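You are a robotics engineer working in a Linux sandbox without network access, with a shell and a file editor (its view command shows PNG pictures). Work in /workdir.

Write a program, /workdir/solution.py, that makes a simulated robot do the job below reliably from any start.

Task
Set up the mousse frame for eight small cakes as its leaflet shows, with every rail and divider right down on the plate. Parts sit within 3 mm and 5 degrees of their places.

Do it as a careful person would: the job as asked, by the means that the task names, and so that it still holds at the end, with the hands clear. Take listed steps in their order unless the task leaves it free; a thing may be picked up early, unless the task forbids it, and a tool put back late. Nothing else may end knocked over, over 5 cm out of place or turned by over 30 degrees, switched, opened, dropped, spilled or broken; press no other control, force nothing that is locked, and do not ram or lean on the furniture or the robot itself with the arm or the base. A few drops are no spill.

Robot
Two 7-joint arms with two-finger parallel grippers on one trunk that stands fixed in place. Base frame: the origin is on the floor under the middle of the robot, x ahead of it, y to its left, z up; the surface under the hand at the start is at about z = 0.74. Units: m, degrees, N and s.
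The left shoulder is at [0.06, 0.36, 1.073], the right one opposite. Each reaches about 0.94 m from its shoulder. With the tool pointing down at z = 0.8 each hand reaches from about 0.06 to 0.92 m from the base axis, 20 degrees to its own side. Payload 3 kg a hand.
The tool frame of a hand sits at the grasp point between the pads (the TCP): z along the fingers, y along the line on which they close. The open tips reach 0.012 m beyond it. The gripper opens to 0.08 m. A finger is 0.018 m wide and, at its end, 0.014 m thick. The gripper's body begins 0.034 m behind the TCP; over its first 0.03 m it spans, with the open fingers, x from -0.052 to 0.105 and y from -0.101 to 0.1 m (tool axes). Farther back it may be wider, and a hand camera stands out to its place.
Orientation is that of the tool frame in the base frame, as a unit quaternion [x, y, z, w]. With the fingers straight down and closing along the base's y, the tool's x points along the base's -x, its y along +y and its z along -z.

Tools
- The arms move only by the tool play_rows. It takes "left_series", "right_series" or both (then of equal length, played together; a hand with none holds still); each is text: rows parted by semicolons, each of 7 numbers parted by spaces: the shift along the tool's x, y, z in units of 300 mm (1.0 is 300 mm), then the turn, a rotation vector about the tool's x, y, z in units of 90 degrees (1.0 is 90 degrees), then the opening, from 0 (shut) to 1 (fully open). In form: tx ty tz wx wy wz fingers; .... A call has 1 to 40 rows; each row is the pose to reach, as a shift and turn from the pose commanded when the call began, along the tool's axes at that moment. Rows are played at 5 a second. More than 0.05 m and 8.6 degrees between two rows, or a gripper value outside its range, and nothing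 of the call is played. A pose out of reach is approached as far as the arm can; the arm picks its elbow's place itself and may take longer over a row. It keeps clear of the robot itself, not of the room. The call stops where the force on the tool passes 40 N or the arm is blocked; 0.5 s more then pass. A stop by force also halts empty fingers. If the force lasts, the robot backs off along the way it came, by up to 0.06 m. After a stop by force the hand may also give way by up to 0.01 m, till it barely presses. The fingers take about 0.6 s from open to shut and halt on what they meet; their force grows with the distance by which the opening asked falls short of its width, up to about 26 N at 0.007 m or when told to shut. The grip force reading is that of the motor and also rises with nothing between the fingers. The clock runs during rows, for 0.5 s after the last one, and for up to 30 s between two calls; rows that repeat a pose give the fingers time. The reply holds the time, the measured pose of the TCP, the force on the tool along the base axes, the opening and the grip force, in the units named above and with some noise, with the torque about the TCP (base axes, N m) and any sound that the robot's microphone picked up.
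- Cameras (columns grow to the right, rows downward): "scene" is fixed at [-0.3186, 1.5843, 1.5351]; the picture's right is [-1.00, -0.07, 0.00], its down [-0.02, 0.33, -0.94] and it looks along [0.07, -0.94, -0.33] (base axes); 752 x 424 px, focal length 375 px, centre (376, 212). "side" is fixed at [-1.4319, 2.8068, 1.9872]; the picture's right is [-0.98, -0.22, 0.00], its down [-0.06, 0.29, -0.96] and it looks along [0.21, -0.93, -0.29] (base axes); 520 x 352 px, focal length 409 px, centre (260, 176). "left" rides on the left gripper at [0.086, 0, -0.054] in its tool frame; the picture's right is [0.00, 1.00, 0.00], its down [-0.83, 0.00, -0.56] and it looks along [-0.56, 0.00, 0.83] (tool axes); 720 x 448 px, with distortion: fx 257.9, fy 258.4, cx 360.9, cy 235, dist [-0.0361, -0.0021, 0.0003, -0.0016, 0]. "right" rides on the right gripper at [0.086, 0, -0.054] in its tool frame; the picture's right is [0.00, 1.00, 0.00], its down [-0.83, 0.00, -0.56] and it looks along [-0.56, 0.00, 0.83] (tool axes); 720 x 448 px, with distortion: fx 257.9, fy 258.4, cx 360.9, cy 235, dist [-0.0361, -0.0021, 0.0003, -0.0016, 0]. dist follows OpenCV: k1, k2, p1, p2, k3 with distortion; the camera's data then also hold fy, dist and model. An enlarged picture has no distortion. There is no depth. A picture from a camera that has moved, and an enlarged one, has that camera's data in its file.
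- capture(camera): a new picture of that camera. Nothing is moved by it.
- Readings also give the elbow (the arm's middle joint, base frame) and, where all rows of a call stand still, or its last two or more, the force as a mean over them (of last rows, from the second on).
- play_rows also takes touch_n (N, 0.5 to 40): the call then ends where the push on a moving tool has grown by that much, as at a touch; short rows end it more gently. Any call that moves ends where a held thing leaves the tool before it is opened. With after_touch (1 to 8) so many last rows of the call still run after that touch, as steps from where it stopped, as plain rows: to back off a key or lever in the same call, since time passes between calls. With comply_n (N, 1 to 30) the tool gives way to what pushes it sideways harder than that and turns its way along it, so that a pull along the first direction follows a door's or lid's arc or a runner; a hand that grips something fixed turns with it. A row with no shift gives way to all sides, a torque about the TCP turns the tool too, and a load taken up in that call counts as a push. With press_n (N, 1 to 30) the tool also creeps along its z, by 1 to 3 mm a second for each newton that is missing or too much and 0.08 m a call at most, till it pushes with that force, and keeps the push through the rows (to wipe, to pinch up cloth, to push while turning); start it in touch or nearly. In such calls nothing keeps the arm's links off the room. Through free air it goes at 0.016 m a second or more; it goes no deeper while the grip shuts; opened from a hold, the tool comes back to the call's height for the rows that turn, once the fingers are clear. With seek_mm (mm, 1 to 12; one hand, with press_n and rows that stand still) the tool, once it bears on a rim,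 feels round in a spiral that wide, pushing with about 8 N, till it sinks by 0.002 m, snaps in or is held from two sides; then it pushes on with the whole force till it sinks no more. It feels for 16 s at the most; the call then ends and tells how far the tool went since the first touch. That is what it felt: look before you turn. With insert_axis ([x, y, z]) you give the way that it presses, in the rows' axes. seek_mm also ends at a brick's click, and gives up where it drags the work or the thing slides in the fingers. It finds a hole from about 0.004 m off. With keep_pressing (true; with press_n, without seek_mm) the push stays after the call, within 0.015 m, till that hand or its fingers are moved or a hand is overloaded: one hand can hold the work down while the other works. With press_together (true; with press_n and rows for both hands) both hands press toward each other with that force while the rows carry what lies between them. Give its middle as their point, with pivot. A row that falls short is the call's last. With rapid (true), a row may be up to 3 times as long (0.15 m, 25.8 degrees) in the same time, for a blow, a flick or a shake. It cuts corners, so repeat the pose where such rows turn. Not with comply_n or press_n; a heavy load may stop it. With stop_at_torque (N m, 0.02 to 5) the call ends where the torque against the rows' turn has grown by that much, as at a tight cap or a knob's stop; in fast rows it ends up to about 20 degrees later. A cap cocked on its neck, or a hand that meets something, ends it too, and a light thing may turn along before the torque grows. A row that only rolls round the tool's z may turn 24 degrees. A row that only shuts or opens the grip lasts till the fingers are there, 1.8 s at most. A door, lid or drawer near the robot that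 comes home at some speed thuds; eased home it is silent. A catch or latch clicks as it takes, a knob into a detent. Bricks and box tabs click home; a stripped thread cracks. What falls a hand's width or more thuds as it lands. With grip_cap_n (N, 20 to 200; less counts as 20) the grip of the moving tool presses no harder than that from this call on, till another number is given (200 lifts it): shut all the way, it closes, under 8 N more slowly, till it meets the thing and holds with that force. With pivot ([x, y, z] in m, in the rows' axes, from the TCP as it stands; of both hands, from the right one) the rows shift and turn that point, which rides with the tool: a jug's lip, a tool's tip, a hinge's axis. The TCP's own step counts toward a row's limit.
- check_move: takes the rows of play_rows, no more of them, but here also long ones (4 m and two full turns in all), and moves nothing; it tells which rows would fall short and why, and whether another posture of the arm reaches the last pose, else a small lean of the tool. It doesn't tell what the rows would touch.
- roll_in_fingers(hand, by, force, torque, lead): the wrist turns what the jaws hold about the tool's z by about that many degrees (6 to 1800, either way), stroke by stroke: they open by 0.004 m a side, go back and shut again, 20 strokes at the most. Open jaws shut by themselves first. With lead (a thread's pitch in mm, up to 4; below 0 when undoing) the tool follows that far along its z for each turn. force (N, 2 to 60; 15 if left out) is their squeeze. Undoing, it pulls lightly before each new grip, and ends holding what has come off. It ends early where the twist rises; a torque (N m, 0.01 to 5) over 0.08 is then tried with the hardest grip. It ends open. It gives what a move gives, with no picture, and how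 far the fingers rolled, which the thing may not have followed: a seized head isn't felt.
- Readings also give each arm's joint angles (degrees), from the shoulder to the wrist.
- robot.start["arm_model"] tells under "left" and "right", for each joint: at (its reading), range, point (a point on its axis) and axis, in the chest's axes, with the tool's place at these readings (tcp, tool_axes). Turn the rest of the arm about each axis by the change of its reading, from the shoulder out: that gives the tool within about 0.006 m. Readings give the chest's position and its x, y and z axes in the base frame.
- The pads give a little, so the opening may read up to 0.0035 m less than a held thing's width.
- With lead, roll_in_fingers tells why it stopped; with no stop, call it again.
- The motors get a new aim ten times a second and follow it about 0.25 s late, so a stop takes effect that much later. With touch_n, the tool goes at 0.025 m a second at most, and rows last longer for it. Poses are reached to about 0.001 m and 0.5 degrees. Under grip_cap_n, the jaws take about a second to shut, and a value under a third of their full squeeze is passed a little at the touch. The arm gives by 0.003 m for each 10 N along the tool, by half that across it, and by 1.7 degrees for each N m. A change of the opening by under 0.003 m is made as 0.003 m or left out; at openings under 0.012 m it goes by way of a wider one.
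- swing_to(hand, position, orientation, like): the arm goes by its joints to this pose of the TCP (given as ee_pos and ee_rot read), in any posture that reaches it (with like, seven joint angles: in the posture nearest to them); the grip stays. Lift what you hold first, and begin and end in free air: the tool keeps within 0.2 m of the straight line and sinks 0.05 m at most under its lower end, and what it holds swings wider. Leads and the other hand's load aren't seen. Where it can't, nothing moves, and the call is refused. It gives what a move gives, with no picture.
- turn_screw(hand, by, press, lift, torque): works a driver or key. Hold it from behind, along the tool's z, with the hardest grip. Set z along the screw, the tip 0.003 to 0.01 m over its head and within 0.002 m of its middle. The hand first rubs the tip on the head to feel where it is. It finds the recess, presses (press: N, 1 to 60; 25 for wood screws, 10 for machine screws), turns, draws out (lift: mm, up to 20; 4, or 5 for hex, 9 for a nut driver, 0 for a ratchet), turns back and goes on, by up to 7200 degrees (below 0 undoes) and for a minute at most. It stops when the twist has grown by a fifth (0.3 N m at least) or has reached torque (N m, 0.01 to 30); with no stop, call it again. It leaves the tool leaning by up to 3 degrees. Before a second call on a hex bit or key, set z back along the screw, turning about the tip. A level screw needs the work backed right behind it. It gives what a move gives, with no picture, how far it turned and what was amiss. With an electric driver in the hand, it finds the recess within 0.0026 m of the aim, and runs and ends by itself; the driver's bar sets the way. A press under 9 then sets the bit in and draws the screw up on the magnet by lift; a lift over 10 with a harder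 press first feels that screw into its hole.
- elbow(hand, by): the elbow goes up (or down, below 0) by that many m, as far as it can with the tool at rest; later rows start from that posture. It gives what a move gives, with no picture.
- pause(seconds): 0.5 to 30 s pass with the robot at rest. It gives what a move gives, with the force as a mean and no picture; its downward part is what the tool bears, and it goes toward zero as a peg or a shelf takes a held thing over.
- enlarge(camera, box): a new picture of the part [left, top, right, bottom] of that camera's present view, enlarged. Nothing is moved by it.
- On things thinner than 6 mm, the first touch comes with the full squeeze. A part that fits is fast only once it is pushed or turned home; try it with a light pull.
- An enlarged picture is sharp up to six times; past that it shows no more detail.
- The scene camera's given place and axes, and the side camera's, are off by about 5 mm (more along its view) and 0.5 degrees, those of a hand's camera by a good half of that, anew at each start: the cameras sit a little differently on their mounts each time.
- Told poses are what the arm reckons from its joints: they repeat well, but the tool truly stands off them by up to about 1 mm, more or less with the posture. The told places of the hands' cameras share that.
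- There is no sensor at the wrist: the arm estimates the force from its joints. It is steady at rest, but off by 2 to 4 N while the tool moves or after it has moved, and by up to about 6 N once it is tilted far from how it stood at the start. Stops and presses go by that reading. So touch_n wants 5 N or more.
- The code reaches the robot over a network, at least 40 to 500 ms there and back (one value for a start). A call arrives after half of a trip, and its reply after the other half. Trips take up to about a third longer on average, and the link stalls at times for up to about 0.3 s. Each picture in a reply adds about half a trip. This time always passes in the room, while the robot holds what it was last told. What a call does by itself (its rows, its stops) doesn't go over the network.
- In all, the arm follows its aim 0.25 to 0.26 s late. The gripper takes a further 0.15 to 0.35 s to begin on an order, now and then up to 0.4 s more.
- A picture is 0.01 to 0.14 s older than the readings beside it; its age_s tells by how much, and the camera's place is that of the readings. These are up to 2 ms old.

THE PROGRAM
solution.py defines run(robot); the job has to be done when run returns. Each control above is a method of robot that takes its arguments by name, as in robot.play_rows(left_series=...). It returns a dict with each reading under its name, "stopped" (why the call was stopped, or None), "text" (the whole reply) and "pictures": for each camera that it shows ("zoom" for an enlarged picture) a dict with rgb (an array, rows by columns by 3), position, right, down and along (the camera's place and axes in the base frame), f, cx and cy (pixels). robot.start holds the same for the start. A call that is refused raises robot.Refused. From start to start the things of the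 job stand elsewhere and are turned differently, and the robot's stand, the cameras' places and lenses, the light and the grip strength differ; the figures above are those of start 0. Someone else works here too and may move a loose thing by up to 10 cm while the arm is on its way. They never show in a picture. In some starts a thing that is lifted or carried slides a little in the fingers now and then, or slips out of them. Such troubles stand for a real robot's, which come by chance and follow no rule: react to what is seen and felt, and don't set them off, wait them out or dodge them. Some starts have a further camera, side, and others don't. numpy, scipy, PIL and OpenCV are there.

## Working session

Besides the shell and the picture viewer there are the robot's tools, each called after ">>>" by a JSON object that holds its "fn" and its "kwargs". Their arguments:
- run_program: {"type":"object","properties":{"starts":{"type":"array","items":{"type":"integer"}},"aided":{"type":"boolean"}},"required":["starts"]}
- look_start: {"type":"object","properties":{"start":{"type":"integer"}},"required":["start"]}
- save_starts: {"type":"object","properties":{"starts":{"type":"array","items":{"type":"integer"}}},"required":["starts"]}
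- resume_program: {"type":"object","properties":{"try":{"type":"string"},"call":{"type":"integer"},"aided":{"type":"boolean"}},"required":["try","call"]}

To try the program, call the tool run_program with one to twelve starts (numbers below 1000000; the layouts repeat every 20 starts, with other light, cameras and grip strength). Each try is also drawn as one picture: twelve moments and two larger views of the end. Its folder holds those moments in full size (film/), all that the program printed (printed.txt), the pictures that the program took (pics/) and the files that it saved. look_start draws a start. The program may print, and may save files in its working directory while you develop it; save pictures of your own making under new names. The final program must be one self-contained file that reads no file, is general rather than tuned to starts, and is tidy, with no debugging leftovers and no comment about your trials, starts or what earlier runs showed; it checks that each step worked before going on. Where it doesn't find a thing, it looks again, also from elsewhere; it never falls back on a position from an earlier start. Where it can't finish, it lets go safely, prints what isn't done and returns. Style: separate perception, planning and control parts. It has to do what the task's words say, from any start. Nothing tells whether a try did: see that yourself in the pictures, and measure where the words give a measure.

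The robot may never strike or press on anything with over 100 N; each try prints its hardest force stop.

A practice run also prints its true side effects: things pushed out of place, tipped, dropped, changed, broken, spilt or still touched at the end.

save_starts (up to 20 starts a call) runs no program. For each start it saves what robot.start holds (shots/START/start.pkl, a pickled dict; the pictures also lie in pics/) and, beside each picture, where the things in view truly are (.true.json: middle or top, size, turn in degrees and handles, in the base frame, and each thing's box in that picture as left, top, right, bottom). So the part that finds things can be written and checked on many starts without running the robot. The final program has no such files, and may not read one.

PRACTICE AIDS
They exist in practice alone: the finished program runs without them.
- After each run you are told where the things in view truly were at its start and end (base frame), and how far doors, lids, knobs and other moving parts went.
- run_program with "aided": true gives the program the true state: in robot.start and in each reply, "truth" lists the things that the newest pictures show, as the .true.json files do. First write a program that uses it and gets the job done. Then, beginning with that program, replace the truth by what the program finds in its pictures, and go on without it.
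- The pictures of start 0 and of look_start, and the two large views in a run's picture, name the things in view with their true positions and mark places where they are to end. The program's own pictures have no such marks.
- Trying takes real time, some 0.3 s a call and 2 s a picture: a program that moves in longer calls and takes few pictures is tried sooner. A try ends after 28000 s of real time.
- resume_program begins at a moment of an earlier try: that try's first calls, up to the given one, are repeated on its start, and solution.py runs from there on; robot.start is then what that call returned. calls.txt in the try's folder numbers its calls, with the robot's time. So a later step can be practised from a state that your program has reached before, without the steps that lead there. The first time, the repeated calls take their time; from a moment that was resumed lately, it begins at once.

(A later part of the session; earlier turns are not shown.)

```bash
cd /workdir/dev; cat src/1_geometry.py src/2_models.py src/5_planning.py
```

```text
"""Sets up the mousse frame: three rails and five dividers, in the leaflet's order.

The sections are geometry, models of the things, perception, planning, control
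and the job itself. Lengths are in metres, angles in radians, and poses are
4 x 4 matrices in the base frame unless a name says otherwise.
"""
import collections
import contextlib
import copy
import itertools

import cv2
import numpy as np
from scipy.optimize import least_squares
from scipy.spatial import cKDTree
from scipy.spatial.transform import Rotation

MM = 0.001
DEG = np.pi / 180
inv = np.linalg.inv
norm = np.linalg.norm


# ----------------------------------------------------------------------------
# Geometry
# ----------------------------------------------------------------------------

def first(count, items):
    return list(itertools.islice(items, count))


def pose_of(step):
    """Poses from steps (..., 6): a shift and a rotation vector."""
    step = np.array(step, float)
    pose = np.zeros(step.shape[:-1] + (4, 4))
    turns = Rotation.from_rotvec(step[..., 3:].reshape(-1, 3)).as_matrix()
    pose[..., :3, :3] = turns.reshape(step.shape[:-1] + (3, 3))
    pose[..., :3, 3] = step[..., :3]
    pose[..., 3, 3] = 1
    return pose


def step_of(pose):
    return np.r_[pose[:3, 3], Rotation.from_matrix(pose[:3, :3]).as_rotvec()]


def shift(x=0.0, y=0.0, z=0.0):
    return pose_of([x, y, z, 0, 0, 0])


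def turn(x=0.0, y=0.0, z=0.0):
    return pose_of([0, 0, 0, x, y, z])


def spread_of(*mm_and_degrees):
    return np.array(mm_and_degrees) * [MM, MM, MM, DEG, DEG, DEG]


def carried(pose, points):
    return points @ pose[:3, :3].T + pose[:3, 3]


def unit(vectors):
    return vectors / np.maximum(norm(vectors, axis=-1, keepdims=True), 1e-12)


def yaw_of(pose):
    return np.arctan2(pose[1, 0], pose[0, 0])


def levelled(pose):
    return pose_of([*pose[:3, 3], 0, 0, yaw_of(pose)])


def same_way(pose, other):
    """Of a pose and its twin turned end for end, the one that points as the other does."""
    return pose if pose[:3, 0] @ other[:3, 0] >= 0 else pose @ turn(z=np.pi)


def wrapped(angle):
    return (angle + np.pi) % (2 * np.pi) - np.pi


def box(x, y, z):
    """The map from the cube [-1, 1]^3 to a box with these ranges in mm."""
    ranges = np.array([x, y, z]) * MM
    return shift(*ranges.mean(1)) @ np.diag([*np.ptp(ranges, axis=1) / 2, 1])


def hidden(points, eye, boxes):
    """Tells for each point whether a box stands between it and the eye."""
    half = norm(boxes[:, :3, :3], axis=1)
    to_cube = inv(boxes)[:, :3] * (half / (half - 0.4 * MM))[:, :, None]
    start = (to_cube @ np.append(eye, 1))[:, :, None]
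    ray = to_cube[:, :, :3] @ (points - eye).T
    ray[np.abs(ray) < 1e-9] = 1e-9
    low, high = (-1 - start) / ray, (1 - start) / ray
    enters = np.minimum(low, high).max(1)
    leaves = np.maximum(low, high).min(1)
    return ((enters < leaves) & (enters < 1) & (enters > 0)).any(0)


def bounds(boxes):
    return boxes[:, :3, 3], np.abs(boxes[:, :3, :3]).sum(2)


def clearance(these, those, enough=0.05):
    """The least gap between two sets of boxes, below zero where they overlap."""
    (middles, halves), (other_middles, other_halves) = bounds(these), bounds(those)
    rough = np.abs(middles[:, None] - other_middles) - halves[:, None] - other_halves
    i, j = np.nonzero(rough.max(2) < enough)
    if not len(i):
        return enough
    sides = np.concatenate([these[i, :3, :3], those[j, :3, :3]], 2)
    axes = unit(sides.swapaxes(1, 2))
    crossed = np.cross(axes[:, :3, None], axes[:, None, 3:]).reshape(-1, 9, 3)
    axes = np.concatenate([axes, unit(crossed)], 1)
    apart = np.abs(axes @ (these[i] - those[j])[:, :3, 3:])[..., 0]
    gaps = apart - np.abs(axes @ sides).sum(2)
    gaps[norm(axes, axis=2) < 0.5] = -np.inf
    return min(enough, gaps.max(1).min())


def extent(boxes):
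    """The least and the greatest x, y and z that some boxes reach."""
    middles, halves = bounds(boxes)
    return (middles - halves).min(0), (middles + halves).max(0)


def lowest(boxes):
    return extent(boxes)[0][2]


# ----------------------------------------------------------------------------
# Models of the things and of the hand (figures in mm)
# ----------------------------------------------------------------------------

EDGE, LINE, PLAIN, TEAL, RED = range(5)
X, Y, Z = np.eye(3)


class Shape:
    """Boxes that a thing fills, and sample points that tell how it looks.

    A sample is a row: place, direction of its edge, the outward normals of the
    two faces there, cue and weight. A line is a long edge by which a search may
    begin: its direction, its offset to the side, its height and half its length.
    """

    def __init__(self):
        self.samples = np.zeros((0, 14))
        self.boxes = np.zeros((0, 4, 4))
        self.lines = []

    points = property(lambda self: self.samples[:, :3])
    cues = property(lambda self: self.samples[:, 12].astype(int))

    def add_box(self, x, y, z):
        self.boxes = np.concatenate([self.boxes, [box(x, y, z)]])

    def add_edge(self, a, b, normal, other_normal, cue=EDGE, spacing=5.0):
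        a, b = np.array(a, float), np.array(b, float)
        count = max(1, round(norm(b - a) / spacing))
        rows = [[*(a + (b - a) * (i + 0.5) / count) * MM, *unit(b - a),
                 *normal, *other_normal, cue, 1] for i in range(count)]
        self.samples = np.concatenate([self.samples, rows])

    def add_patch(self, xs, ys, zs, normal, cue):
        rows = [[*np.array(point) * MM, *X, *normal, *normal, cue, 1]
                for point in itertools.product(xs, ys, zs)]
        self.samples = np.concatenate([self.samples, rows])

    def add_prism(self, outline, across, axis, depths, spacings, foot=True):
        """Edges of an anticlockwise outline (across, z), drawn out along an axis."""
        corners = np.array([u * across + v * Z for u, v in outline], float)
        sides = np.roll(corners, -1, 0) - corners
        normals = unit(np.cross(sides, np.cross(across, Z)))
        for i, (corner, side, normal) in enumerate(zip(corners, sides, normals)):
            if foot or i > 1:
                self.add_edge(corner + depths[0] * axis, corner + depths[1] * axis,
                              normal, normals[i - 1], spacing=spacings[1])
            if foot or i > 0:
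                for depth, face in zip(depths, (-axis, axis)):
                    start = corner + depth * axis
                    self.add_edge(start, start + side, normal, face, spacing=spacings[0])

    def add_shape(self, shape, pose):
        samples = shape.samples.copy()
        samples[:, :12] = (samples[:, :12].reshape(-1, 3) @ pose[:3, :3].T).reshape(-1, 12)
        samples[:, :3] += pose[:3, 3]
        self.samples = np.concatenate([self.samples, samples])
        self.boxes = np.concatenate([self.boxes, pose @ shape.boxes])

    def add_comb(self, across, axis, depths, half, heights, slots, root, spacings=(5, 5),
                 foot=True):
        """A wall with chamfered slots that reach from its top down to the root."""
        low, top = heights
        outline = [(-half, low), (half, low), (half, top)]
        for u in sorted(slots, reverse=True):
            outline += [(u + 4.5, top), (u + 2.5, top - 3), (u + 2.5, root),
                        (u - 2.5, root), (u - 2.5, top - 3), (u - 4.5, top)]
        self.add_prism(outline + [(-half, top)], across, axis, depths, spacings, foot)
        walls = [-half, *(u + side for u in sorted(slots) for side in (-2.5, 2.5)), half]
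        blocks = [(span, (root, top)) for span in zip(walls[::2], walls[1::2])]
        for span, height in blocks + [((-half, half), (low, root))] * (root > low):
            self.add_box(*((span, depths) if across[0] else (depths, span)), height)


class Kind:
    """A rail or a divider: x along it, y through it, z up as it stands in the frame."""

    def __init__(self, name, half, notches, notches_up, cue, rack_half, comb, places):
        self.name, self.half, self.cue = name, half * MM, cue
        self.notches = np.array(notches) * MM
        blade = Shape()
        blade.add_comb(X, Y, (-2, 2), half, (-20, 20), notches, -0.5, (5, 2))
        walls = sorted([-half, half, *notches])
        middles = [a + (b - a) * k for a, b in zip(walls, walls[1:]) if b - a > 20
                   for k in ((0.3, 0.5, 0.7) if b - a > 30 else (0.5,))]
        for side in (-1, 1):
            blade.add_patch(middles, [2 * side], [-11, 0, 11], side * Y, cue)
        if cue == TEAL:
            blade.add_patch(np.linspace(4 - half, half - 4, 12), [0], [-20], -Z, cue)
        self.shape = Shape()
        self.shape.add_shape(blade, turn(x=0 if notches_up else np.pi))
        self.rack = make_rack(rack_half, comb, places)
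        self.rack.lines += [(0, y, 46, half) for y in places]
        self.in_rack = [shift(0, y * MM, 26 * MM) for y in places]


def make_rack(half, comb, places):
    """A drying rack: x along its parts, origin on the table under its middle."""
    rack = Shape()
    rack.add_prism([(-half, 0), (half, 0), (half, 6), (-half, 6)], Y, X,
                   (-comb[1], comb[1]), (8, 8), foot=False)
    rack.add_box((-comb[1], comb[1]), (-half, half), (0, 6))
    for depths in (comb, (-comb[1], -comb[0])):
        rack.add_comb(Y, X, depths, half, (6, 18), places, 6, foot=False)
        rack.lines += [(np.pi / 2, depth, 18, half) for depth in depths]
    return rack


def make_plate():
    """The plate: x along the rails, origin on the table under its middle."""
    plate = Shape()
    plate.add_prism([(-76, 0), (76, 0), (76, 9), (-76, 9)], Y, X, (-132, 132), (12, 12),
                    foot=False)
    plate.add_box((-132, 132), (-76, 76), (0, 9))
    for side in (-1, 1):
        plate.add_comb(Y, X, sorted((106 * side, 121 * side)), 70, (9, 29),
                       (-52, 0, 52), 9, foot=False)
        stop = sorted((121 * side, 129 * side))
        plate.add_box(stop, (-70, 70), (9, 29))
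        plate.lines += [(0, 70 * side, 9.7, 102), (np.pi / 2, 102 * side, 9.7, 70),
                        (np.pi / 2, 121 * side, 29, 70)]
        plate.add_edge((129 * side, -70, 29), (129 * side, 70, 29), Z, side * X)
    outlines = [(0, 0, 102, 70, EDGE)]
    outlines += [(x, y, 15.68, 17.68, LINE) for x in (-72, -24, 24, 72) for y in (-26, 26)]
    for x, y, dx, dy, cue in outlines:
        for side in (-1, 1):
            plate.add_edge((x + side * dx, y - dy + 2, 9.7), (x + side * dx, y + dy - 2, 9.7),
                           Z, Z, cue, spacing=7)
            plate.add_edge((x - dx + 2, y + side * dy, 9.7), (x + dx - 2, y + side * dy, 9.7),
                           Z, Z, cue, spacing=7)
    plate.samples[plate.cues == LINE, 13] = 5
    plate.add_patch(np.linspace(-96, 96, 9), (-63, -34, -18, 18, 34, 63), [9.7], Z, RED)
    return plate


def make_leaflet():
    """A leaflet that leans back on its stand: origin under its lower edge, x behind it."""
    sheet, leaflet = Shape(), Shape()
    sheet.add_box((0, 4), (-212, 212), (0, 299))
    for height in (4, 12):
        sheet.add_edge((0, -210, height), (0, 210, height), -X, -X, spacing=8)
    for y in (-210, -101.5, 0, 101.5, 210):
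        sheet.add_edge((0, y, 14), (0, y, 150), -X, -X, spacing=8)
    sheet.add_patch([0], np.linspace(-180, 180, 16), [24], -X, PLAIN)
    leaflet.add_shape(sheet, turn(y=27 * DEG))
    leaflet.add_box((70, 195), (-212, 212), (0, 120))
    leaflet.lines = [(side * np.pi / 2, 0, 3, 210) for side in (-1, 1)]
    return leaflet


def hand_boxes(opening):
    """Fingers, body, camera and wrist of a hand in its tool frame."""
    gap = opening / MM / 2
    fingers = [box(x, sorted(side * (gap + np.array(y))), z) for side in (-1, 1)
               for x, y, z in (((-9, 9), (0, 14), (-9, 12)), ((-10, 10), (6, 21), (-20, -9)),
                               ((-11, 11), (12, 27), (-34, -20)))]
    return np.array(fingers + [
        box((-24, 24), (-101, 101), (-112, -34)), box((-52, -24), (-17, 17), (-82, -44)),
        box((66, 110), (-15, 15), (-84, -48)), box((24, 70), (-6, 6), (-100, -64)),
        box((-46, 46), (-46, 46), (-260, -112))])


RAIL = Kind("rail", 120, (-96, -48, 0, 48, 96), True, PLAIN, 54, (66, 78), (-36, 0, 36))
DIVIDER = Kind("divider", 68, (-52, 0, 52), False, TEAL, 90, (28, 40), (-72, -36, 0, 36, 72))
PLATE = make_plate()
LEAFLET = make_leaflet()


# ----------------------------------------------------------------------------
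# Planning
# ----------------------------------------------------------------------------

OPEN = 80 * MM
SLIT = 16 * MM
TIP = 12 * MM
GRIP_DEPTH = 18 * MM
CARRY_GAP = 25 * MM
HANDS_APART = 58 * MM
DOWN = turn(y=np.pi)
SQUARE = 16 * DEG
LETTING_GO = np.concatenate([hand_boxes(4 * MM), hand_boxes(SLIT + 4 * MM)])
ENTRY = {RAIL: 20 * MM, DIVIDER: 40 * MM}
RACK_ENTRY = 12 * MM

# ends holds the poses in which the hand has room to set the part into its seat.
Grip = collections.namedtuple("Grip", "pose opening by_faces cost ends", defaults=(0, ()))


class Seat:
    """The place of a part on the plate; step counts the leaflet's steps."""

    def __init__(self, step, name, kind, offset):
        self.step, self.name, self.kind = step, name, kind
        self.local = turn(z=0 if kind is RAIL else np.pi / 2) @ shift(0, offset * MM, 29 * MM)


SEATS = [Seat(step, name, kind, offset) for step, (name, kind, offsets) in enumerate([
    ("middle rail", RAIL, [0]), ("outer rail", RAIL, [-52, 52]), ("middle divider", DIVIDER, [0]),
    ("inner divider", DIVIDER, [-48, 48]), ("outer divider", DIVIDER, [-96, 96])])
    for offset in offsets]


def seats_in_order(scene):
    """The leaflet's steps; of a pair, the seat farther from the rack comes first."""
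    def distance(seat):
        return norm((scene.plate.pose @ seat.local - scene.racks[seat.kind].pose)[:3, 3])

    return sorted(SEATS, key=lambda seat: (seat.step, -distance(seat)))


def seating(part, seat_pose):
    """How high a part's higher end is over its seat, and whether it is in its slots."""
    off = inv(seat_pose) @ same_way(part.pose, seat_pose)
    ends = carried(off, np.outer([-1, 1], X) * part.kind.half)
    in_slots = (off[2, 2] > 0.96 and off[2, 3] < ENTRY[part.kind] - 4 * MM
                and abs(off[0, 3]) < 4 * MM and np.abs(ends[:, 1]).max() < 3.5 * MM)
    return ends[:, 2].max(), in_slots


def is_seated(part, seat_pose):
    height, in_slots = seating(part, seat_pose)
    return in_slots and height < 1.8 * MM and alike(part.pose, seat_pose, 2.6 * MM, 4.6 * DEG)


def is_over(part, place):
    return alike(part.pose, shift(z=part.pose[2, 3] - place[2, 3]) @ place, 8 * MM, 4 * DEG)


def is_held_upright(part):
    return abs(part.local[1, 1]) > np.cos(SQUARE) and part.local[2, 2] < -0.5


def is_held_square(part):
    return np.abs(part.local[1, 1:3]).max() > np.cos(SQUARE)


def is_in_the_way(part, kind, place):
    way_down = [shift(z=height) @ place for height in (0, 0.03, 0.06)]
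    return clearance(along_path(way_down, kind.shape.boxes), part.boxes) < 2 * MM


def seats_to_clear(part, filled):
    """If set parts hem a loose one in: the seats of the last step done, nearest first."""
    gaps = {seat: clearance(part.boxes, other.boxes) for seat, other in filled.items()}
    if min(gaps.values(), default=np.inf) > 25 * MM:
        return []
    last_step = max(seat.step for seat in filled)
    return sorted((seat for seat in filled if seat.step == last_step), key=gaps.get)


def heading_of(tool, sign):
    """Where a hand's camera faces, counted within the wrist's range on that side."""
    upright = tool @ DOWN
    heading = np.arctan2(upright[1, 0] - upright[0, 1], upright[0, 0] + upright[1, 1])
    middle = -60 * DEG * sign
    return middle + wrapped(heading - middle)


def strain(tool, sign):
    """How far a pose is from the wrist's easiest heading."""
    return abs(heading_of(tool, sign) + 25 * DEG * sign)


def sweep(start, corners, sign, step, angle=8 * DEG):
    """Poses along straight legs, turning the way round that the wrist allows."""
    poses = []
    for a, b in zip([start, *corners], corners):
        headings = np.array([heading_of(a, sign), heading_of(b, sign)])
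        tilt_a, tilt_b = turn(z=-headings[0]) @ a, turn(z=-headings[1]) @ b
        tilting = step_of(inv(tilt_a) @ tilt_b)[3:]
        way = b[:3, 3] - a[:3, 3]
        count = int(max(norm(way) / step, (np.ptp(headings) + norm(tilting)) / angle)) + 1
        for share in np.arange(1, count + 1) / count:
            pose = turn(z=headings @ [1 - share, share]) @ tilt_a @ turn(*tilting * share)
            pose[:3, 3] = a[:3, 3] + way * share
            poses.append(pose)
    return poses


def raised(pose, height):
    return shift(z=max(0.0, height - pose[2, 3])) @ pose


def along_path(poses, boxes):
    return (np.array(poses)[:, None] @ boxes).reshape(-1, 4, 4)


def plan_route(start, goal, sign, boxes, obstacles):
    """The corners of the lowest way to the goal that keeps clear, or None."""
    needed = min(15 * MM, clearance(along_path([start, goal], boxes), obstacles) - 2 * MM)
    for height in (0, 0.87, 0.92, 0.98, 1.06, 1.14):
        corners = [raised(start, height), raised(goal, height), goal]
        if clearance(along_path(sweep(start, corners, sign, 0.015), boxes), obstacles) >= needed:
            return corners
    return None


def viewpoint(camera, target, heading, elevation, distance):
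    """The tool pose that shows a point in the part of the picture free of the fingers."""
    sight = turn(z=heading * DEG) @ turn(y=elevation * DEG)
    camera_lean = np.arctan2(-camera.mount[0, 2], camera.mount[2, 2])
    tool = sight @ turn(y=camera_lean - 98 * DEG) @ DOWN
    tool[:3, 3] = target - distance * sight[:3, 0] - tool[:3, :3] @ camera.mount[:3, 3]
    return tool


def watch_points(camera, sign, seat_pose, plate_pose):
    """Poses from which an idle hand sees the face of a part over its seat."""
    target = plate_pose[:3, 3] + Z * 0.06

    def slant(heading):
        return abs(np.sin(-sign * heading * DEG - yaw_of(seat_pose)))

    headings = sorted(range(30, 106, 15), key=lambda h: abs(h - 75) / 150 - min(slant(h), 0.8))
    return [viewpoint(camera, target, -sign * heading, 33, distance)
            for distance in (0.42, 0.48) for heading in headings[:4]]


def grip_is_clear(grip, width, part, obstacles, margin):
    """Whether the fingers get round a part, and enclose nothing else as they shut to its width."""
    approach = [grip.pose @ shift(z=-back * MM) for back in (0, 15, 30, 50)]
    hand = along_path(approach, hand_boxes(grip.opening))
    return (clearance(hand, obstacles) >= margin and clearance(hand, part.boxes) >= MM
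            and clearance(grip.pose @ hand_boxes(width), obstacles) >= -0.5 * MM)


def face_grips(part, obstacles):
    """Ways to take a standing or leaning part by its faces, from its middle outwards."""
    pose = part.pose if part.pose[2, 2] > 0 else part.pose @ turn(x=np.pi)
    lean = np.arctan2(pose[2, 1], pose[2, 2])
    if abs(lean) > 58 * DEG:
        return
    shares = sorted(np.arange(-8, 9) / 10, key=abs)
    tilts = {np.clip(lean, -limit * DEG, limit * DEG) for limit in (0, 12, 24, 34)}
    askews = [tilt - lean for tilt in (tilts if abs(lean) > 5 * DEG else [0])
              if abs(tilt - lean) < 32 * DEG]
    for share, depth, askew in itertools.product(shares, (GRIP_DEPTH, 11 * MM, 4 * MM, 0), askews):
        straddled = depth + TIP
        middle = pose @ shift(share * part.kind.half, 0, 20 * MM - straddled / 2) @ turn(x=askew)
        for opening, half_turn in itertools.product((SLIT, 12 * MM), (0, np.pi)):
            tool = middle @ turn(z=half_turn) @ DOWN @ shift(z=straddled / 2 - TIP)
            cost = 8 * abs(share) + 5 * abs(askew) - (depth + opening) / (7 * MM)
            grip = Grip(tool, opening + straddled * abs(np.tan(askew)), True, cost)
            if grip_is_clear(grip, 4 * MM, part, obstacles, 1.5 * MM):
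                yield grip


def edge_grips(part, obstacles):
    """Ways to pinch a lying part across its width, leaving room for the other hand."""
    pose = part.pose @ turn(x=-np.sign(part.pose[2, 1]) * np.pi / 2)
    lean = np.arctan2(pose[2, 1], pose[2, 2])
    if abs(lean) > 50 * DEG:
        return
    offsets = [offset * MM for offset in (58, 68, 36, 24, 80, 13, 0)
               if offset * MM < part.kind.half - 8 * MM]
    eases = (0, 0.3, 0.6, 1) if abs(lean) > 8 * DEG else [0]
    askews = [ease * lean for ease in eases if abs(ease * lean) < 36 * DEG]
    for (rank, offset), side, askew, half_turn in itertools.product(
            enumerate(offsets), (-1, 1), askews, (0, np.pi)):
        middle = pose @ shift(x=side * offset) @ turn(x=-askew) @ turn(z=half_turn) @ DOWN
        low_edge = 20 * MM * abs(np.sin(askew))
        for bite, opening in itertools.product((9, 6, 4, 2.5), (50, 45)):
            tool = middle @ shift(z=(bite - 2) * MM + low_edge - TIP)
            cost = 0.7 * rank + 3 * abs(askew) + 5 * (abs(askew) > SQUARE) - 0.4 * bite
            grip = Grip(tool, opening * MM * np.cos(askew), False, cost)
            if grip_is_clear(grip, 40 * MM * np.cos(askew), part, obstacles, 0.3 * MM):
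                yield grip
                break


def with_ends(grips, part, place, obstacles):
    """Those of the grips with which the hand has room to set the part into a place."""
    entered = shift(z=ENTRY[part.kind] - 8 * MM) @ place
    for grip in grips:
        local = centred_in_fingers(inv(grip.pose) @ part.pose, True)
        tools = [entered @ turn(z=half_turn) @ inv(local) for half_turn in (0, np.pi)]
        ends = [tool for tool in tools if clearance(tool @ LETTING_GO, obstacles) > 2 * MM]
        if ends:
            yield grip._replace(ends=ends)


def grip_choices(part, seat, scene):
    """Lists of grips: by the faces with room at the seat, by the faces at all, by the edges."""
    obstacles, place = scene.boxes(but=[part]), scene.plate.pose @ seat.local
    if part.kind is seat.kind and part.pose[2, 2] > 0:
        yield first(40, with_ends(face_grips(part, obstacles), part, place, obstacles))
    if part.holder is None:
        yield first(40, face_grips(part, obstacles))
        yield list(edge_grips(part, obstacles))


def awkwardness(grip, part, sign):
    """Counts a strained wrist, and a grip from which the hand-over or setting would be hard."""
    backwards = not grip.by_faces and (grip.pose[:3, 1] @ part.pose[:3, 2]) * sign > 0
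    twisted = min((strain(end, sign) for end in grip.ends), default=0) > 100 * DEG
    return grip.cost + strain(grip.pose, sign) ** 2 + 6 * backwards + 3 * twisted


def centred_in_fingers(local, by_faces):
    """A part's pose in the tool frame once the pads have shut; a very askew pinch stays so."""
    squeezed = local[:3, 1 if by_faces else 2]
    axis = np.cross(squeezed, Y * np.sign(squeezed[1]))
    askew = np.arcsin(norm(axis))
    squared = turn(*unit(axis) * askew * (by_faces or askew < SQUARE)) @ local
    squared[1, 3] = 0
    return squared


def handover_poses(part, scene):
    """Poses for the hand that holds a part, which turn its top edge to the other hand."""
    sign, near_edge = part.holder.sign, scene.work_area()[0][0]
    lean = np.pi / 2 if part.local[2, 2] > 0.5 else np.pi / 4
    places = [shift(x, y, scene.table + 0.2) @ turn(x=lean * sign)
              for x in (0.45, 0.52, 0.38, 0.58) if x > near_edge + 0.04 for y in (0, 0.08, -0.08)]
    tools = [place @ turn(z=half_turn) @ inv(part.local)
             for place in places for half_turn in (0, np.pi)]
    return sorted((tool for tool in tools if tool[1, 2] * sign < 0),
                  key=lambda tool: round(strain(tool, sign)))


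def taking_grip(part, sign):
    """The grip on a part that the other hand holds, as near its middle as there is room."""
    held_at = inv(part.local)[0, 3]
    offset = np.copysign(max(0.0, HANDS_APART - abs(held_at)), -held_at)
    pose = part.pose @ shift(offset, 0, 20 * MM - GRIP_DEPTH)
    tools = [pose @ turn(z=half_turn) @ DOWN for half_turn in (0, np.pi)]
    return Grip(min(tools, key=lambda tool: strain(tool, sign)), 26 * MM, True)


def pressing_poses(part, seat_pose):
    """Poses that put one shut fingertip on a seated part, towards the end that is now higher."""
    high_end = np.copysign(72 if part.kind is RAIL else 30, same_way(part.pose, seat_pose)[2, 0])
    spot = seat_pose @ shift(high_end * MM, 0, 20 * MM + TIP)
    return [spot @ turn(z=half_turn) @ DOWN @ shift(y=6 * MM) for half_turn in (0, np.pi)]


def drags(part, scene):
    """Ways to slide a part to where it can be gripped: the fingertips' pose, and the shift.

    Those that nudge another thing a little come last.
    """
    obstacles, fingers = scene.boxes(but=[part]), hand_boxes(0)
    length = part.kind.half / MM - 8
    core = part.pose @ box((-length, length), (-2, 2), (-12, 12))[None]
    whole, core = shift(z=2.5 * MM) @ part.boxes, shift(z=2.5 * MM) @ core
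    at_rest = min(0.0, clearance(whole, obstacles))
    top_edge = [20 * MM * np.sign(part.pose[2, 2])] * bool(abs(part.pose[2, 2]) > 0.7)
    spots = [levelled(part.pose @ shift(share * part.kind.half, 0, height))
             for height in top_edge + [0] for share in (0, -0.3, 0.3, -0.6, 0.6)]
    touches = [spot @ turn(z=angle * DEG) @ DOWN for spot in spots for angle in (90, -90, 0, 180)]
    touches = [shift(z=rise_to_clear(tool @ fingers, part.boxes, 0)) @ tool for tool in touches]
    for body, distance, angle in itertools.product(
            (whole, core), (0.03, 0.055, 0.08), (90, -90, 45, -45, 135, -135, 0, 180)):
        way = turn(z=yaw_of(part.pose) + angle * DEG)[:3, 0] * distance
        path = np.array([shift(*way * share) for share in np.linspace(0, 1, 9)])
        if (clearance(along_path(path, body), obstacles) > at_rest - 0.5 * MM
                and can_be_gripped(come_to_rest(part, path[-1] @ part.pose, scene), obstacles)):
            yield from ((touch, way) for touch in touches
                        if clearance(along_path(path @ touch, fingers), obstacles) > 1.5 * MM)


def come_to_rest(part, pose, scene):
    """The part as it would be after sliding to a pose: flat on the table if there is room."""
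    flat = shift(z=scene.table + 2 * MM - pose[2, 3]) @ levelled(pose) @ turn(x=np.pi / 2)
    has_room = clearance(flat @ part.shape.boxes, scene.boxes(but=[part])[1:]) > 0
    return Thing(part.shape, flat if has_room else pose, kind=part.kind)


def can_be_gripped(part, obstacles):
    return any(itertools.chain(edge_grips(part, obstacles), face_grips(part, obstacles)))


def rise_to_clear(boxes, obstacles, margin):
    """How far some boxes have to rise to keep a margin from the obstacles."""
    for height in np.arange(0, 60, 0.5) * MM:
        if clearance(shift(z=height) @ boxes, obstacles, 5 * MM) > margin:
            break
    return height


def release_height(tool, obstacles):
    """How far over a pose the fingers have to stay to open without touching anything."""
    return rise_to_clear(tool @ LETTING_GO, obstacles, 1.5 * MM)


def has_room(tool, obstacles, entry):
    """Whether a hand can let go of a part after it has gone some way into its slots."""
    return release_height(tool, obstacles) <= entry - 6 * MM


def free_slots(scene, part):
    rack = scene.racks[part.kind]
    others = scene.boxes(but=[part, rack])[1:]
    return [rack.pose @ slot for slot in part.kind.in_rack
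            if clearance(rack.pose @ slot @ part.shape.boxes, others) > 20 * MM]


def table_places(scene, part):
    """Poses of the hand, fingers down, in which its part touches a free spot of the table."""
    others, (low, high) = scene.boxes(but=[part])[1:], scene.work_area()
    boxes = np.concatenate([hand_boxes(part.holder.gap + 20 * MM), part.local @ part.shape.boxes])
    height = scene.table - lowest(DOWN @ boxes)
    spots = sorted(itertools.product(*map(np.arange, low + [0.04, 0], high, (0.02, 0.02))),
                   key=lambda spot: norm(spot - scene.plate.pose[:2, 3]) + max(0, 0.4 - spot[0]))
    for room, spot, yaw in itertools.product((25 * MM, 10 * MM), spots, (0, 30, -30, 90, -90)):
        tool = shift(*spot, height) @ turn(z=yaw * DEG) @ DOWN @ shift(x=-part.local[0, 3])
        if clearance(tool @ boxes, others) > room:
            yield tool
```

```bash
cd /workdir/dev; cat src/6_control.py
```

```text
# ----------------------------------------------------------------------------
# Control: one arm, and both arms among the things
# ----------------------------------------------------------------------------

GRIP_FORCE = 20
FULL_GRIP = 200
TOUCH_FORCE = 8
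PRESS_FORCE = 14
EMPTY_GAP = 1.5 * MM


class Setback(Exception):
    """A step didn't work; the job takes stock and tries again."""


class Unfinished(Exception):
    """The job can't go on."""


class Arm:
    """One arm with its gripper and camera. pose is as measured, aim as commanded."""

    def __init__(self, robot, side):
        self.robot, self.side = robot, side
        self.sign = 1 if side == "left" else -1
        self._read(robot.start)
        self.aim, self.opening, self.easy_joints = self.pose, OPEN, self.joints
        self.camera = Camera(robot.start["pictures"][side], self.pose)

    def _read(self, reply):
        self.pose = shift(*reply[self.side + "_ee_pos"])
        self.pose[:3, :3] = Rotation.from_quat(reply[self.side + "_ee_rot"]).as_matrix()
        self.gap = reply[self.side + "_finger_gap"]
        self.joints = list(reply[self.side + "_joint angles"])

    def _series(self, poses):
        rows = [[*step_of(inv(self.aim) @ pose) / np.repeat([0.3, 90 * DEG], 3),
                 self.opening / OPEN] for pose in poses]
        text = "; ".join(" ".join(f"{value:.5f}" for value in row) for row in rows)
        return {self.side + "_series": text}

    @property
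    def boxes(self):
        return self.pose @ hand_boxes(self.gap)

    @property
    def twist(self):
        """How far the upper arm or the forearm is rolled towards the ends of the joints."""
        return max(abs(self.joints[2]), abs(self.joints[4]) - 60) * DEG

    def swing(self, goal):
        """Goes to a pose by the joints, ending in an easy posture, if there is a way."""
        with contextlib.suppress(self.robot.Refused):
            self._read(self.robot.swing_to(
                hand=self.side, position=goal[:3, 3].tolist(), like=self.easy_joints,
                orientation=Rotation.from_matrix(goal[:3, :3]).as_quat().tolist()))
            self.aim = self.pose

    def shortfall(self, *corners):
        """Why the arm can't follow a way; empty if it can."""
        poses = sweep(self.aim, corners, self.sign, 0.15, 25 * DEG)
        return self.robot.check_move(**self._series(poses))["text"].partition("fall short")[2]

    def play(self, poses, **options):
        """Runs through the poses. Gives the reason if the arm was stopped."""
        for done in range(0, len(poses), 20):
            rows = poses[done:done + 20]
            reply = self.robot.play_rows(**self._series(rows), **options)
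            self._read(reply)
            miss = step_of(inv(rows[-1]) @ self.pose)
            if reply["stopped"] or (np.abs(miss) > spread_of(4, 4, 4, 2, 2, 2)).any():
                self.aim = self.pose
                return reply["stopped"] or "it fell short"
            # The reckoned aim is drawn towards the readings only after moves in free air.
            self.aim = rows[-1] @ pose_of(0.3 * miss * (len(rows) > 1 and not options))
        return None

    def move(self, *corners, step=0.04, **options):
        return self.play(sweep(self.aim, corners, self.sign, step), **options)

    def feel(self, goal, force=TOUCH_FORCE):
        """Creeps towards a pose until it touches something."""
        self.move(goal, step=1.5 * MM, touch_n=force)

    def set_fingers(self, opening, **options):
        self.opening = opening
        self.play([self.aim], **options)

    def picture(self, around=None):
        """A picture, enlarged round some points if they are given."""
        if around is None:
            picture = self.robot.capture(camera=self.side)["pictures"][self.side]
            self.pose = camera_pose(picture) @ inv(self.camera.mount)
            return picture
        lens = self.robot.start["pictures"][self.side]
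        height, width = lens["rgb"].shape[:2]
        seen = carried(inv(self.pose @ self.camera.mount), around)
        pixels = seen[:, :2] / seen[:, 2:] * lens["f"] + [lens["cx"], lens["cy"]]
        corners = np.clip([pixels.min(0) - 8, pixels.max(0) + 8], 0, [width, height])
        reply = self.robot.enlarge(camera=self.side, box=[int(v) for v in corners.ravel()])
        return reply["pictures"]["zoom"]


class Hands:
    """The motions of the job, each checked by what the arms and fingers feel."""

    def __init__(self, robot, scene):
        self.scene = scene
        self.left, self.right = Arm(robot, "left"), Arm(robot, "right")

    def other(self, arm):
        return self.right if arm is self.left else self.left

    def arms_for(self, part):
        """Both arms, first the one on the part's side of the plate."""
        beside = part.pose[1, 3] - np.clip(self.scene.plate.pose[1, 3], -0.1, 0.1)
        on_left = beside > 0 if abs(beside) > 0.1 else part.kind is RAIL
        return (self.left, self.right) if on_left else (self.right, self.left)

    def held_part(self):
        return next((part for part in self.scene.parts if isinstance(part.holder, Arm)), None)

    def outline(self, arm, opening):
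        """The boxes of a hand and of what it holds, in its tool frame."""
        held = [part.local @ part.shape.boxes for part in self.scene.held_by(arm)]
        return np.concatenate([hand_boxes(max(arm.gap, opening)), *held])

    def obstacles(self, arm):
        return self.scene.boxes(but=self.scene.held_by(arm))

    def check_grip(self, arm, stopped=None):
        """After a slip, the fingers shut anew: the part may still be between them."""
        for part in self.scene.held_by(arm):
            if "left the tool" in (stopped or "") and arm.gap >= EMPTY_GAP:
                arm.set_fingers(0)
            if arm.gap < EMPTY_GAP:
                part.lose()
                raise Setback(f"the {part.kind.name} slipped out of the fingers")

    def move(self, arm, *corners, step=0.025):
        """A move through free air, on which nothing may be met or lost."""
        stopped = arm.move(*corners, step=step)
        self.check_grip(arm, stopped)
        if stopped:
            raise Setback(f"the {arm.side} arm was stopped on its way")

    def travel(self, arm, goal, opening=0.0, room=-np.inf):
        """Goes to a pose that has some room round it, by a clear way. Tells whether it could."""
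        boxes, obstacles = self.outline(arm, opening), self.obstacles(arm)
        if clearance(goal @ boxes, obstacles) < room:
            return False
        if arm.twist > 40 * DEG:
            self.park(arm)
        corners = plan_route(arm.aim, goal, arm.sign, boxes, obstacles)
        if corners is None:
            return False
        other, shortfall = self.other(arm), arm.shortfall(*corners)
        path = along_path(sweep(arm.aim, corners, arm.sign, 0.03), boxes)
        crowded = "other arm" in shortfall if shortfall else clearance(path, other.boxes) < 0.03
        if crowded and not self.scene.held_by(other):
            self.park(other)
            shortfall = shortfall and arm.shortfall(*corners)
        if shortfall or clearance(path, other.boxes) < 0.01:
            return False
        arm.opening = opening
        self.move(arm, *corners, step=0.03 if self.scene.held_by(arm) else 0.045)
        return True

    def park(self, arm):
        goal = shift(0.45, 0.4 * arm.sign, self.scene.table + 0.32) @ DOWN
        stopped = None
        if not alike(arm.aim, goal):
            stopped = arm.move(raised(arm.aim, goal[2, 3] - 0.08), goal, step=0.045)
        if (stopped or arm.twist > 15 * DEG) and arm.pose[2, 3] > goal[2, 3] - 0.16:
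            arm.swing(goal)
        self.check_grip(arm, stopped)

    def withdraw(self, arm):
        self.move(arm, raised(arm.aim, self.scene.table + 0.14))

    def close_on(self, arm, part, grip):
        """From just over a grip: goes down, shuts the fingers and lifts the part."""
        arm.opening = grip.opening
        self.move(arm, grip.pose @ shift(z=-0.034))
        if grip.by_faces:
            arm.move(grip.pose, step=0.01, touch_n=TOUCH_FORCE)
        elif not arm.move(grip.pose @ shift(z=-6 * MM), step=0.01, touch_n=TOUCH_FORCE):
            arm.feel(grip.pose @ shift(z=6 * MM))
        arrived = (inv(arm.pose) @ grip.pose)[2, 3] < (6 * MM if grip.by_faces else 2.5 * MM)
        if arrived:
            arm.set_fingers(0, grip_cap_n=GRIP_FORCE if grip.by_faces else FULL_GRIP)
        least, most = (EMPTY_GAP, 7 * MM) if grip.by_faces else (30 * MM, 42 * MM)
        if not (arrived and least < arm.gap < most):
            arm.set_fingers(grip.opening)
            arm.move(arm.aim @ shift(z=-0.06))
            part.lose()
            raise Setback(f"the fingers missed the {part.kind.name}")
        part.put(arm, part.pose)
        part.local = centred_in_fingers(part.local, grip.by_faces)
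        self.lift(part)

    def lift(self, part):
        """Raises a held part straight up until it is over everything on the table."""
        rise = self.scene.table + FRAME_TOP + CARRY_GAP - lowest(part.boxes)
        if rise > 5 * MM:
            self.move(part.holder, shift(z=rise) @ part.holder.aim, step=0.02)

    def take_over(self, taker, part, grip):
        """Grips a part that the other hand holds; that hand then lets go and leaves."""
        giver = part.holder
        taker.opening = grip.opening
        self.move(taker, grip.pose @ shift(z=-0.04))
        if not taker.move(grip.pose, step=0.01, touch_n=TOUCH_FORCE):
            taker.set_fingers(0, grip_cap_n=GRIP_FORCE)
        if not EMPTY_GAP < taker.gap < 7 * MM:
            taker.set_fingers(grip.opening)
            taker.move(grip.pose @ shift(z=-0.1))
            self.move(giver, giver.aim)
            raise Setback(f"the fingers missed the {part.kind.name}")
        part.put(taker, part.pose)
        part.local = centred_in_fingers(part.local, True)
        giver.set_fingers(giver.gap + 20 * MM)
        giver.move(giver.aim @ shift(z=-0.1))
        self.park(giver)

    def carry(self, part, place, entry):
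        """Brings a held part over a place, turned so that the hand has room to set it down.

        entry is the height over its place at which the part meets the slots.
        """
        arm, obstacles = part.holder, self.obstacles(part.holder)
        lift = shift(z=self.scene.table + FRAME_TOP + CARRY_GAP + 20 * MM - place[2, 3])
        tools = [place @ turn(z=half_turn) @ inv(part.local) for half_turn in (0, np.pi)]
        tools.sort(key=lambda tool: strain(tool, arm.sign) + 300 * release_height(tool, obstacles))
        return any(has_room(tool, obstacles, entry) and self.travel(arm, lift @ tool, room=2 * MM)
                   for tool in tools)

    def let_down(self, part, place, entry):
        """Lowers a part as far as the fingers can follow, and lets go if it went in."""
        arm = part.holder
        goal = same_way(place, part.pose) @ inv(part.local)
        if not has_room(goal, self.obstacles(arm), entry):
            return False
        release = release_height(goal, self.obstacles(arm))
        start = shift(z=entry + 4 * MM) @ goal
        self.move(arm, start, step=0.015)
        stopped = arm.move(shift(z=release + 0.5 * MM) @ goal, step=0.006, touch_n=TOUCH_FORCE)
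        self.check_grip(arm, stopped)
        if arm.pose[2, 3] > goal[2, 3] + entry - 4 * MM:
            self.move(arm, shift(z=0.025) @ start, step=0.02)
            return False
        self.let_go(part, place)
        return True

    def let_go(self, part, place):
        """Opens in two stages, so that the fingers still guide a part that slides home."""
        arm = part.holder
        arm.set_fingers(6.5 * MM if arm.gap < 7 * MM else arm.gap + 3 * MM)
        arm.set_fingers(arm.opening + 13 * MM)
        part.put(None, place)
        self.withdraw(arm)

    def press(self, part, seat_pose):
        """Pushes the higher end of a part down with a fingertip. Gives the arm that did."""
        height = seating(part, seat_pose)[0]
        for arm in self.arms_for(part):
            for tool in sorted(pressing_poses(part, seat_pose), key=lambda t: strain(t, arm.sign)):
                if self.travel(arm, shift(z=height + 0.03) @ tool, room=2 * MM):
                    self.move(arm, shift(z=height + 6 * MM) @ tool)
                    arm.feel(shift(z=-4 * MM) @ tool, PRESS_FORCE)
                    self.withdraw(arm)
                    return arm
        raise Setback(f"the {part.kind.name} can't be reached to press it down")

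    def drag(self, part):
        """Slides a hemmed-in part to more room under the fingertips. Tells whether it could."""
        for touch, way in first(16, drags(part, self.scene)):
            for arm in self.arms_for(part):
                if strain(touch, arm.sign) < 100 * DEG and self.travel(arm, shift(z=0.05) @ touch):
                    self.move(arm, shift(z=8 * MM) @ touch)
                    arm.feel(touch)
                    shares = np.linspace(-0.3, 1, 20).clip(0, 1)
                    arm.play([shift(*way * share) @ arm.aim for share in shares],
                             press_n=TOUCH_FORCE)
                    part.lose()
                    arm.move(raised(arm.aim, self.scene.table + 0.14))
                    arm.aim = arm.pose
                    return True
        return False

    def put_back(self, part):
        """Stands a held part in a free slot of its rack. Tells whether it could."""
        for slot in free_slots(self.scene, part):
            if self.carry(part, slot, RACK_ENTRY) and self.let_down(part, slot, RACK_ENTRY):
                part.put(self.scene.racks[part.kind], slot)
                return True
        return False

    def put_on_table(self, part):
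        """Lowers a held part, as it hangs, onto a free spot of the table and lets go."""
        arm = part.holder
        for tool in first(12, table_places(self.scene, part)):
            if self.travel(arm, shift(z=0.08) @ tool):
                self.move(arm, shift(z=0.015) @ tool)
                arm.feel(shift(z=1.5 * MM) @ tool)
                self.let_go(part, part.pose)
                return True
        return False
```

```bash
cd /workdir/runs/022_start136; ls . film; cut -c1-150 calls.txt | awk '{print $1,$2,$3,$4,$5,$6}' | sed -n '200,504p' | awk '{print $1, $2, $3,$4}' | head -5; sed -n 230,260p calls.txt | cut -c1-200
```

```text
.:
calls.txt
film
film.png
pics
printed.txt
solution.py

film:
00_0s.png
01_25s.png
02_55s.png
03_79s.png
04_103s.png
05_130s.png
06_157s.png
07_197s.png
08_246s.png
09_311s.png
10_383s.png
11_471s.png
200 264.8 s capture
201 279.7 s play_rows
202 279.9 s check_move
203 282.5 s play_rows
204 282.7 s check_move
230 303.9 s check_move
231 304.8 s play_rows
232 304.9 s check_move
233 305.1 s check_move
234 305.9 s play_rows
235 306.0 s check_move
236 306.2 s check_move
237 307.0 s play_rows
238 307.2 s check_move
239 307.3 s check_move
240 308.1 s play_rows
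241 308.3 s check_move
242 308.4 s check_move
243 309.3 s play_rows
244 309.4 s check_move
245 309.6 s check_move
246 310.4 s play_rows
247 310.5 s check_move
248 310.7 s check_move
249 311.5 s play_rows
250 311.7 s check_move
251 311.8 s check_move
252 312.6 s play_rows
253 312.8 s check_move
254 312.9 s check_move
255 313.8 s play_rows
256 313.9 s check_move
257 314.1 s check_move
258 314.9 s play_rows
259 315.0 s check_move
260 315.2 s check_move
```

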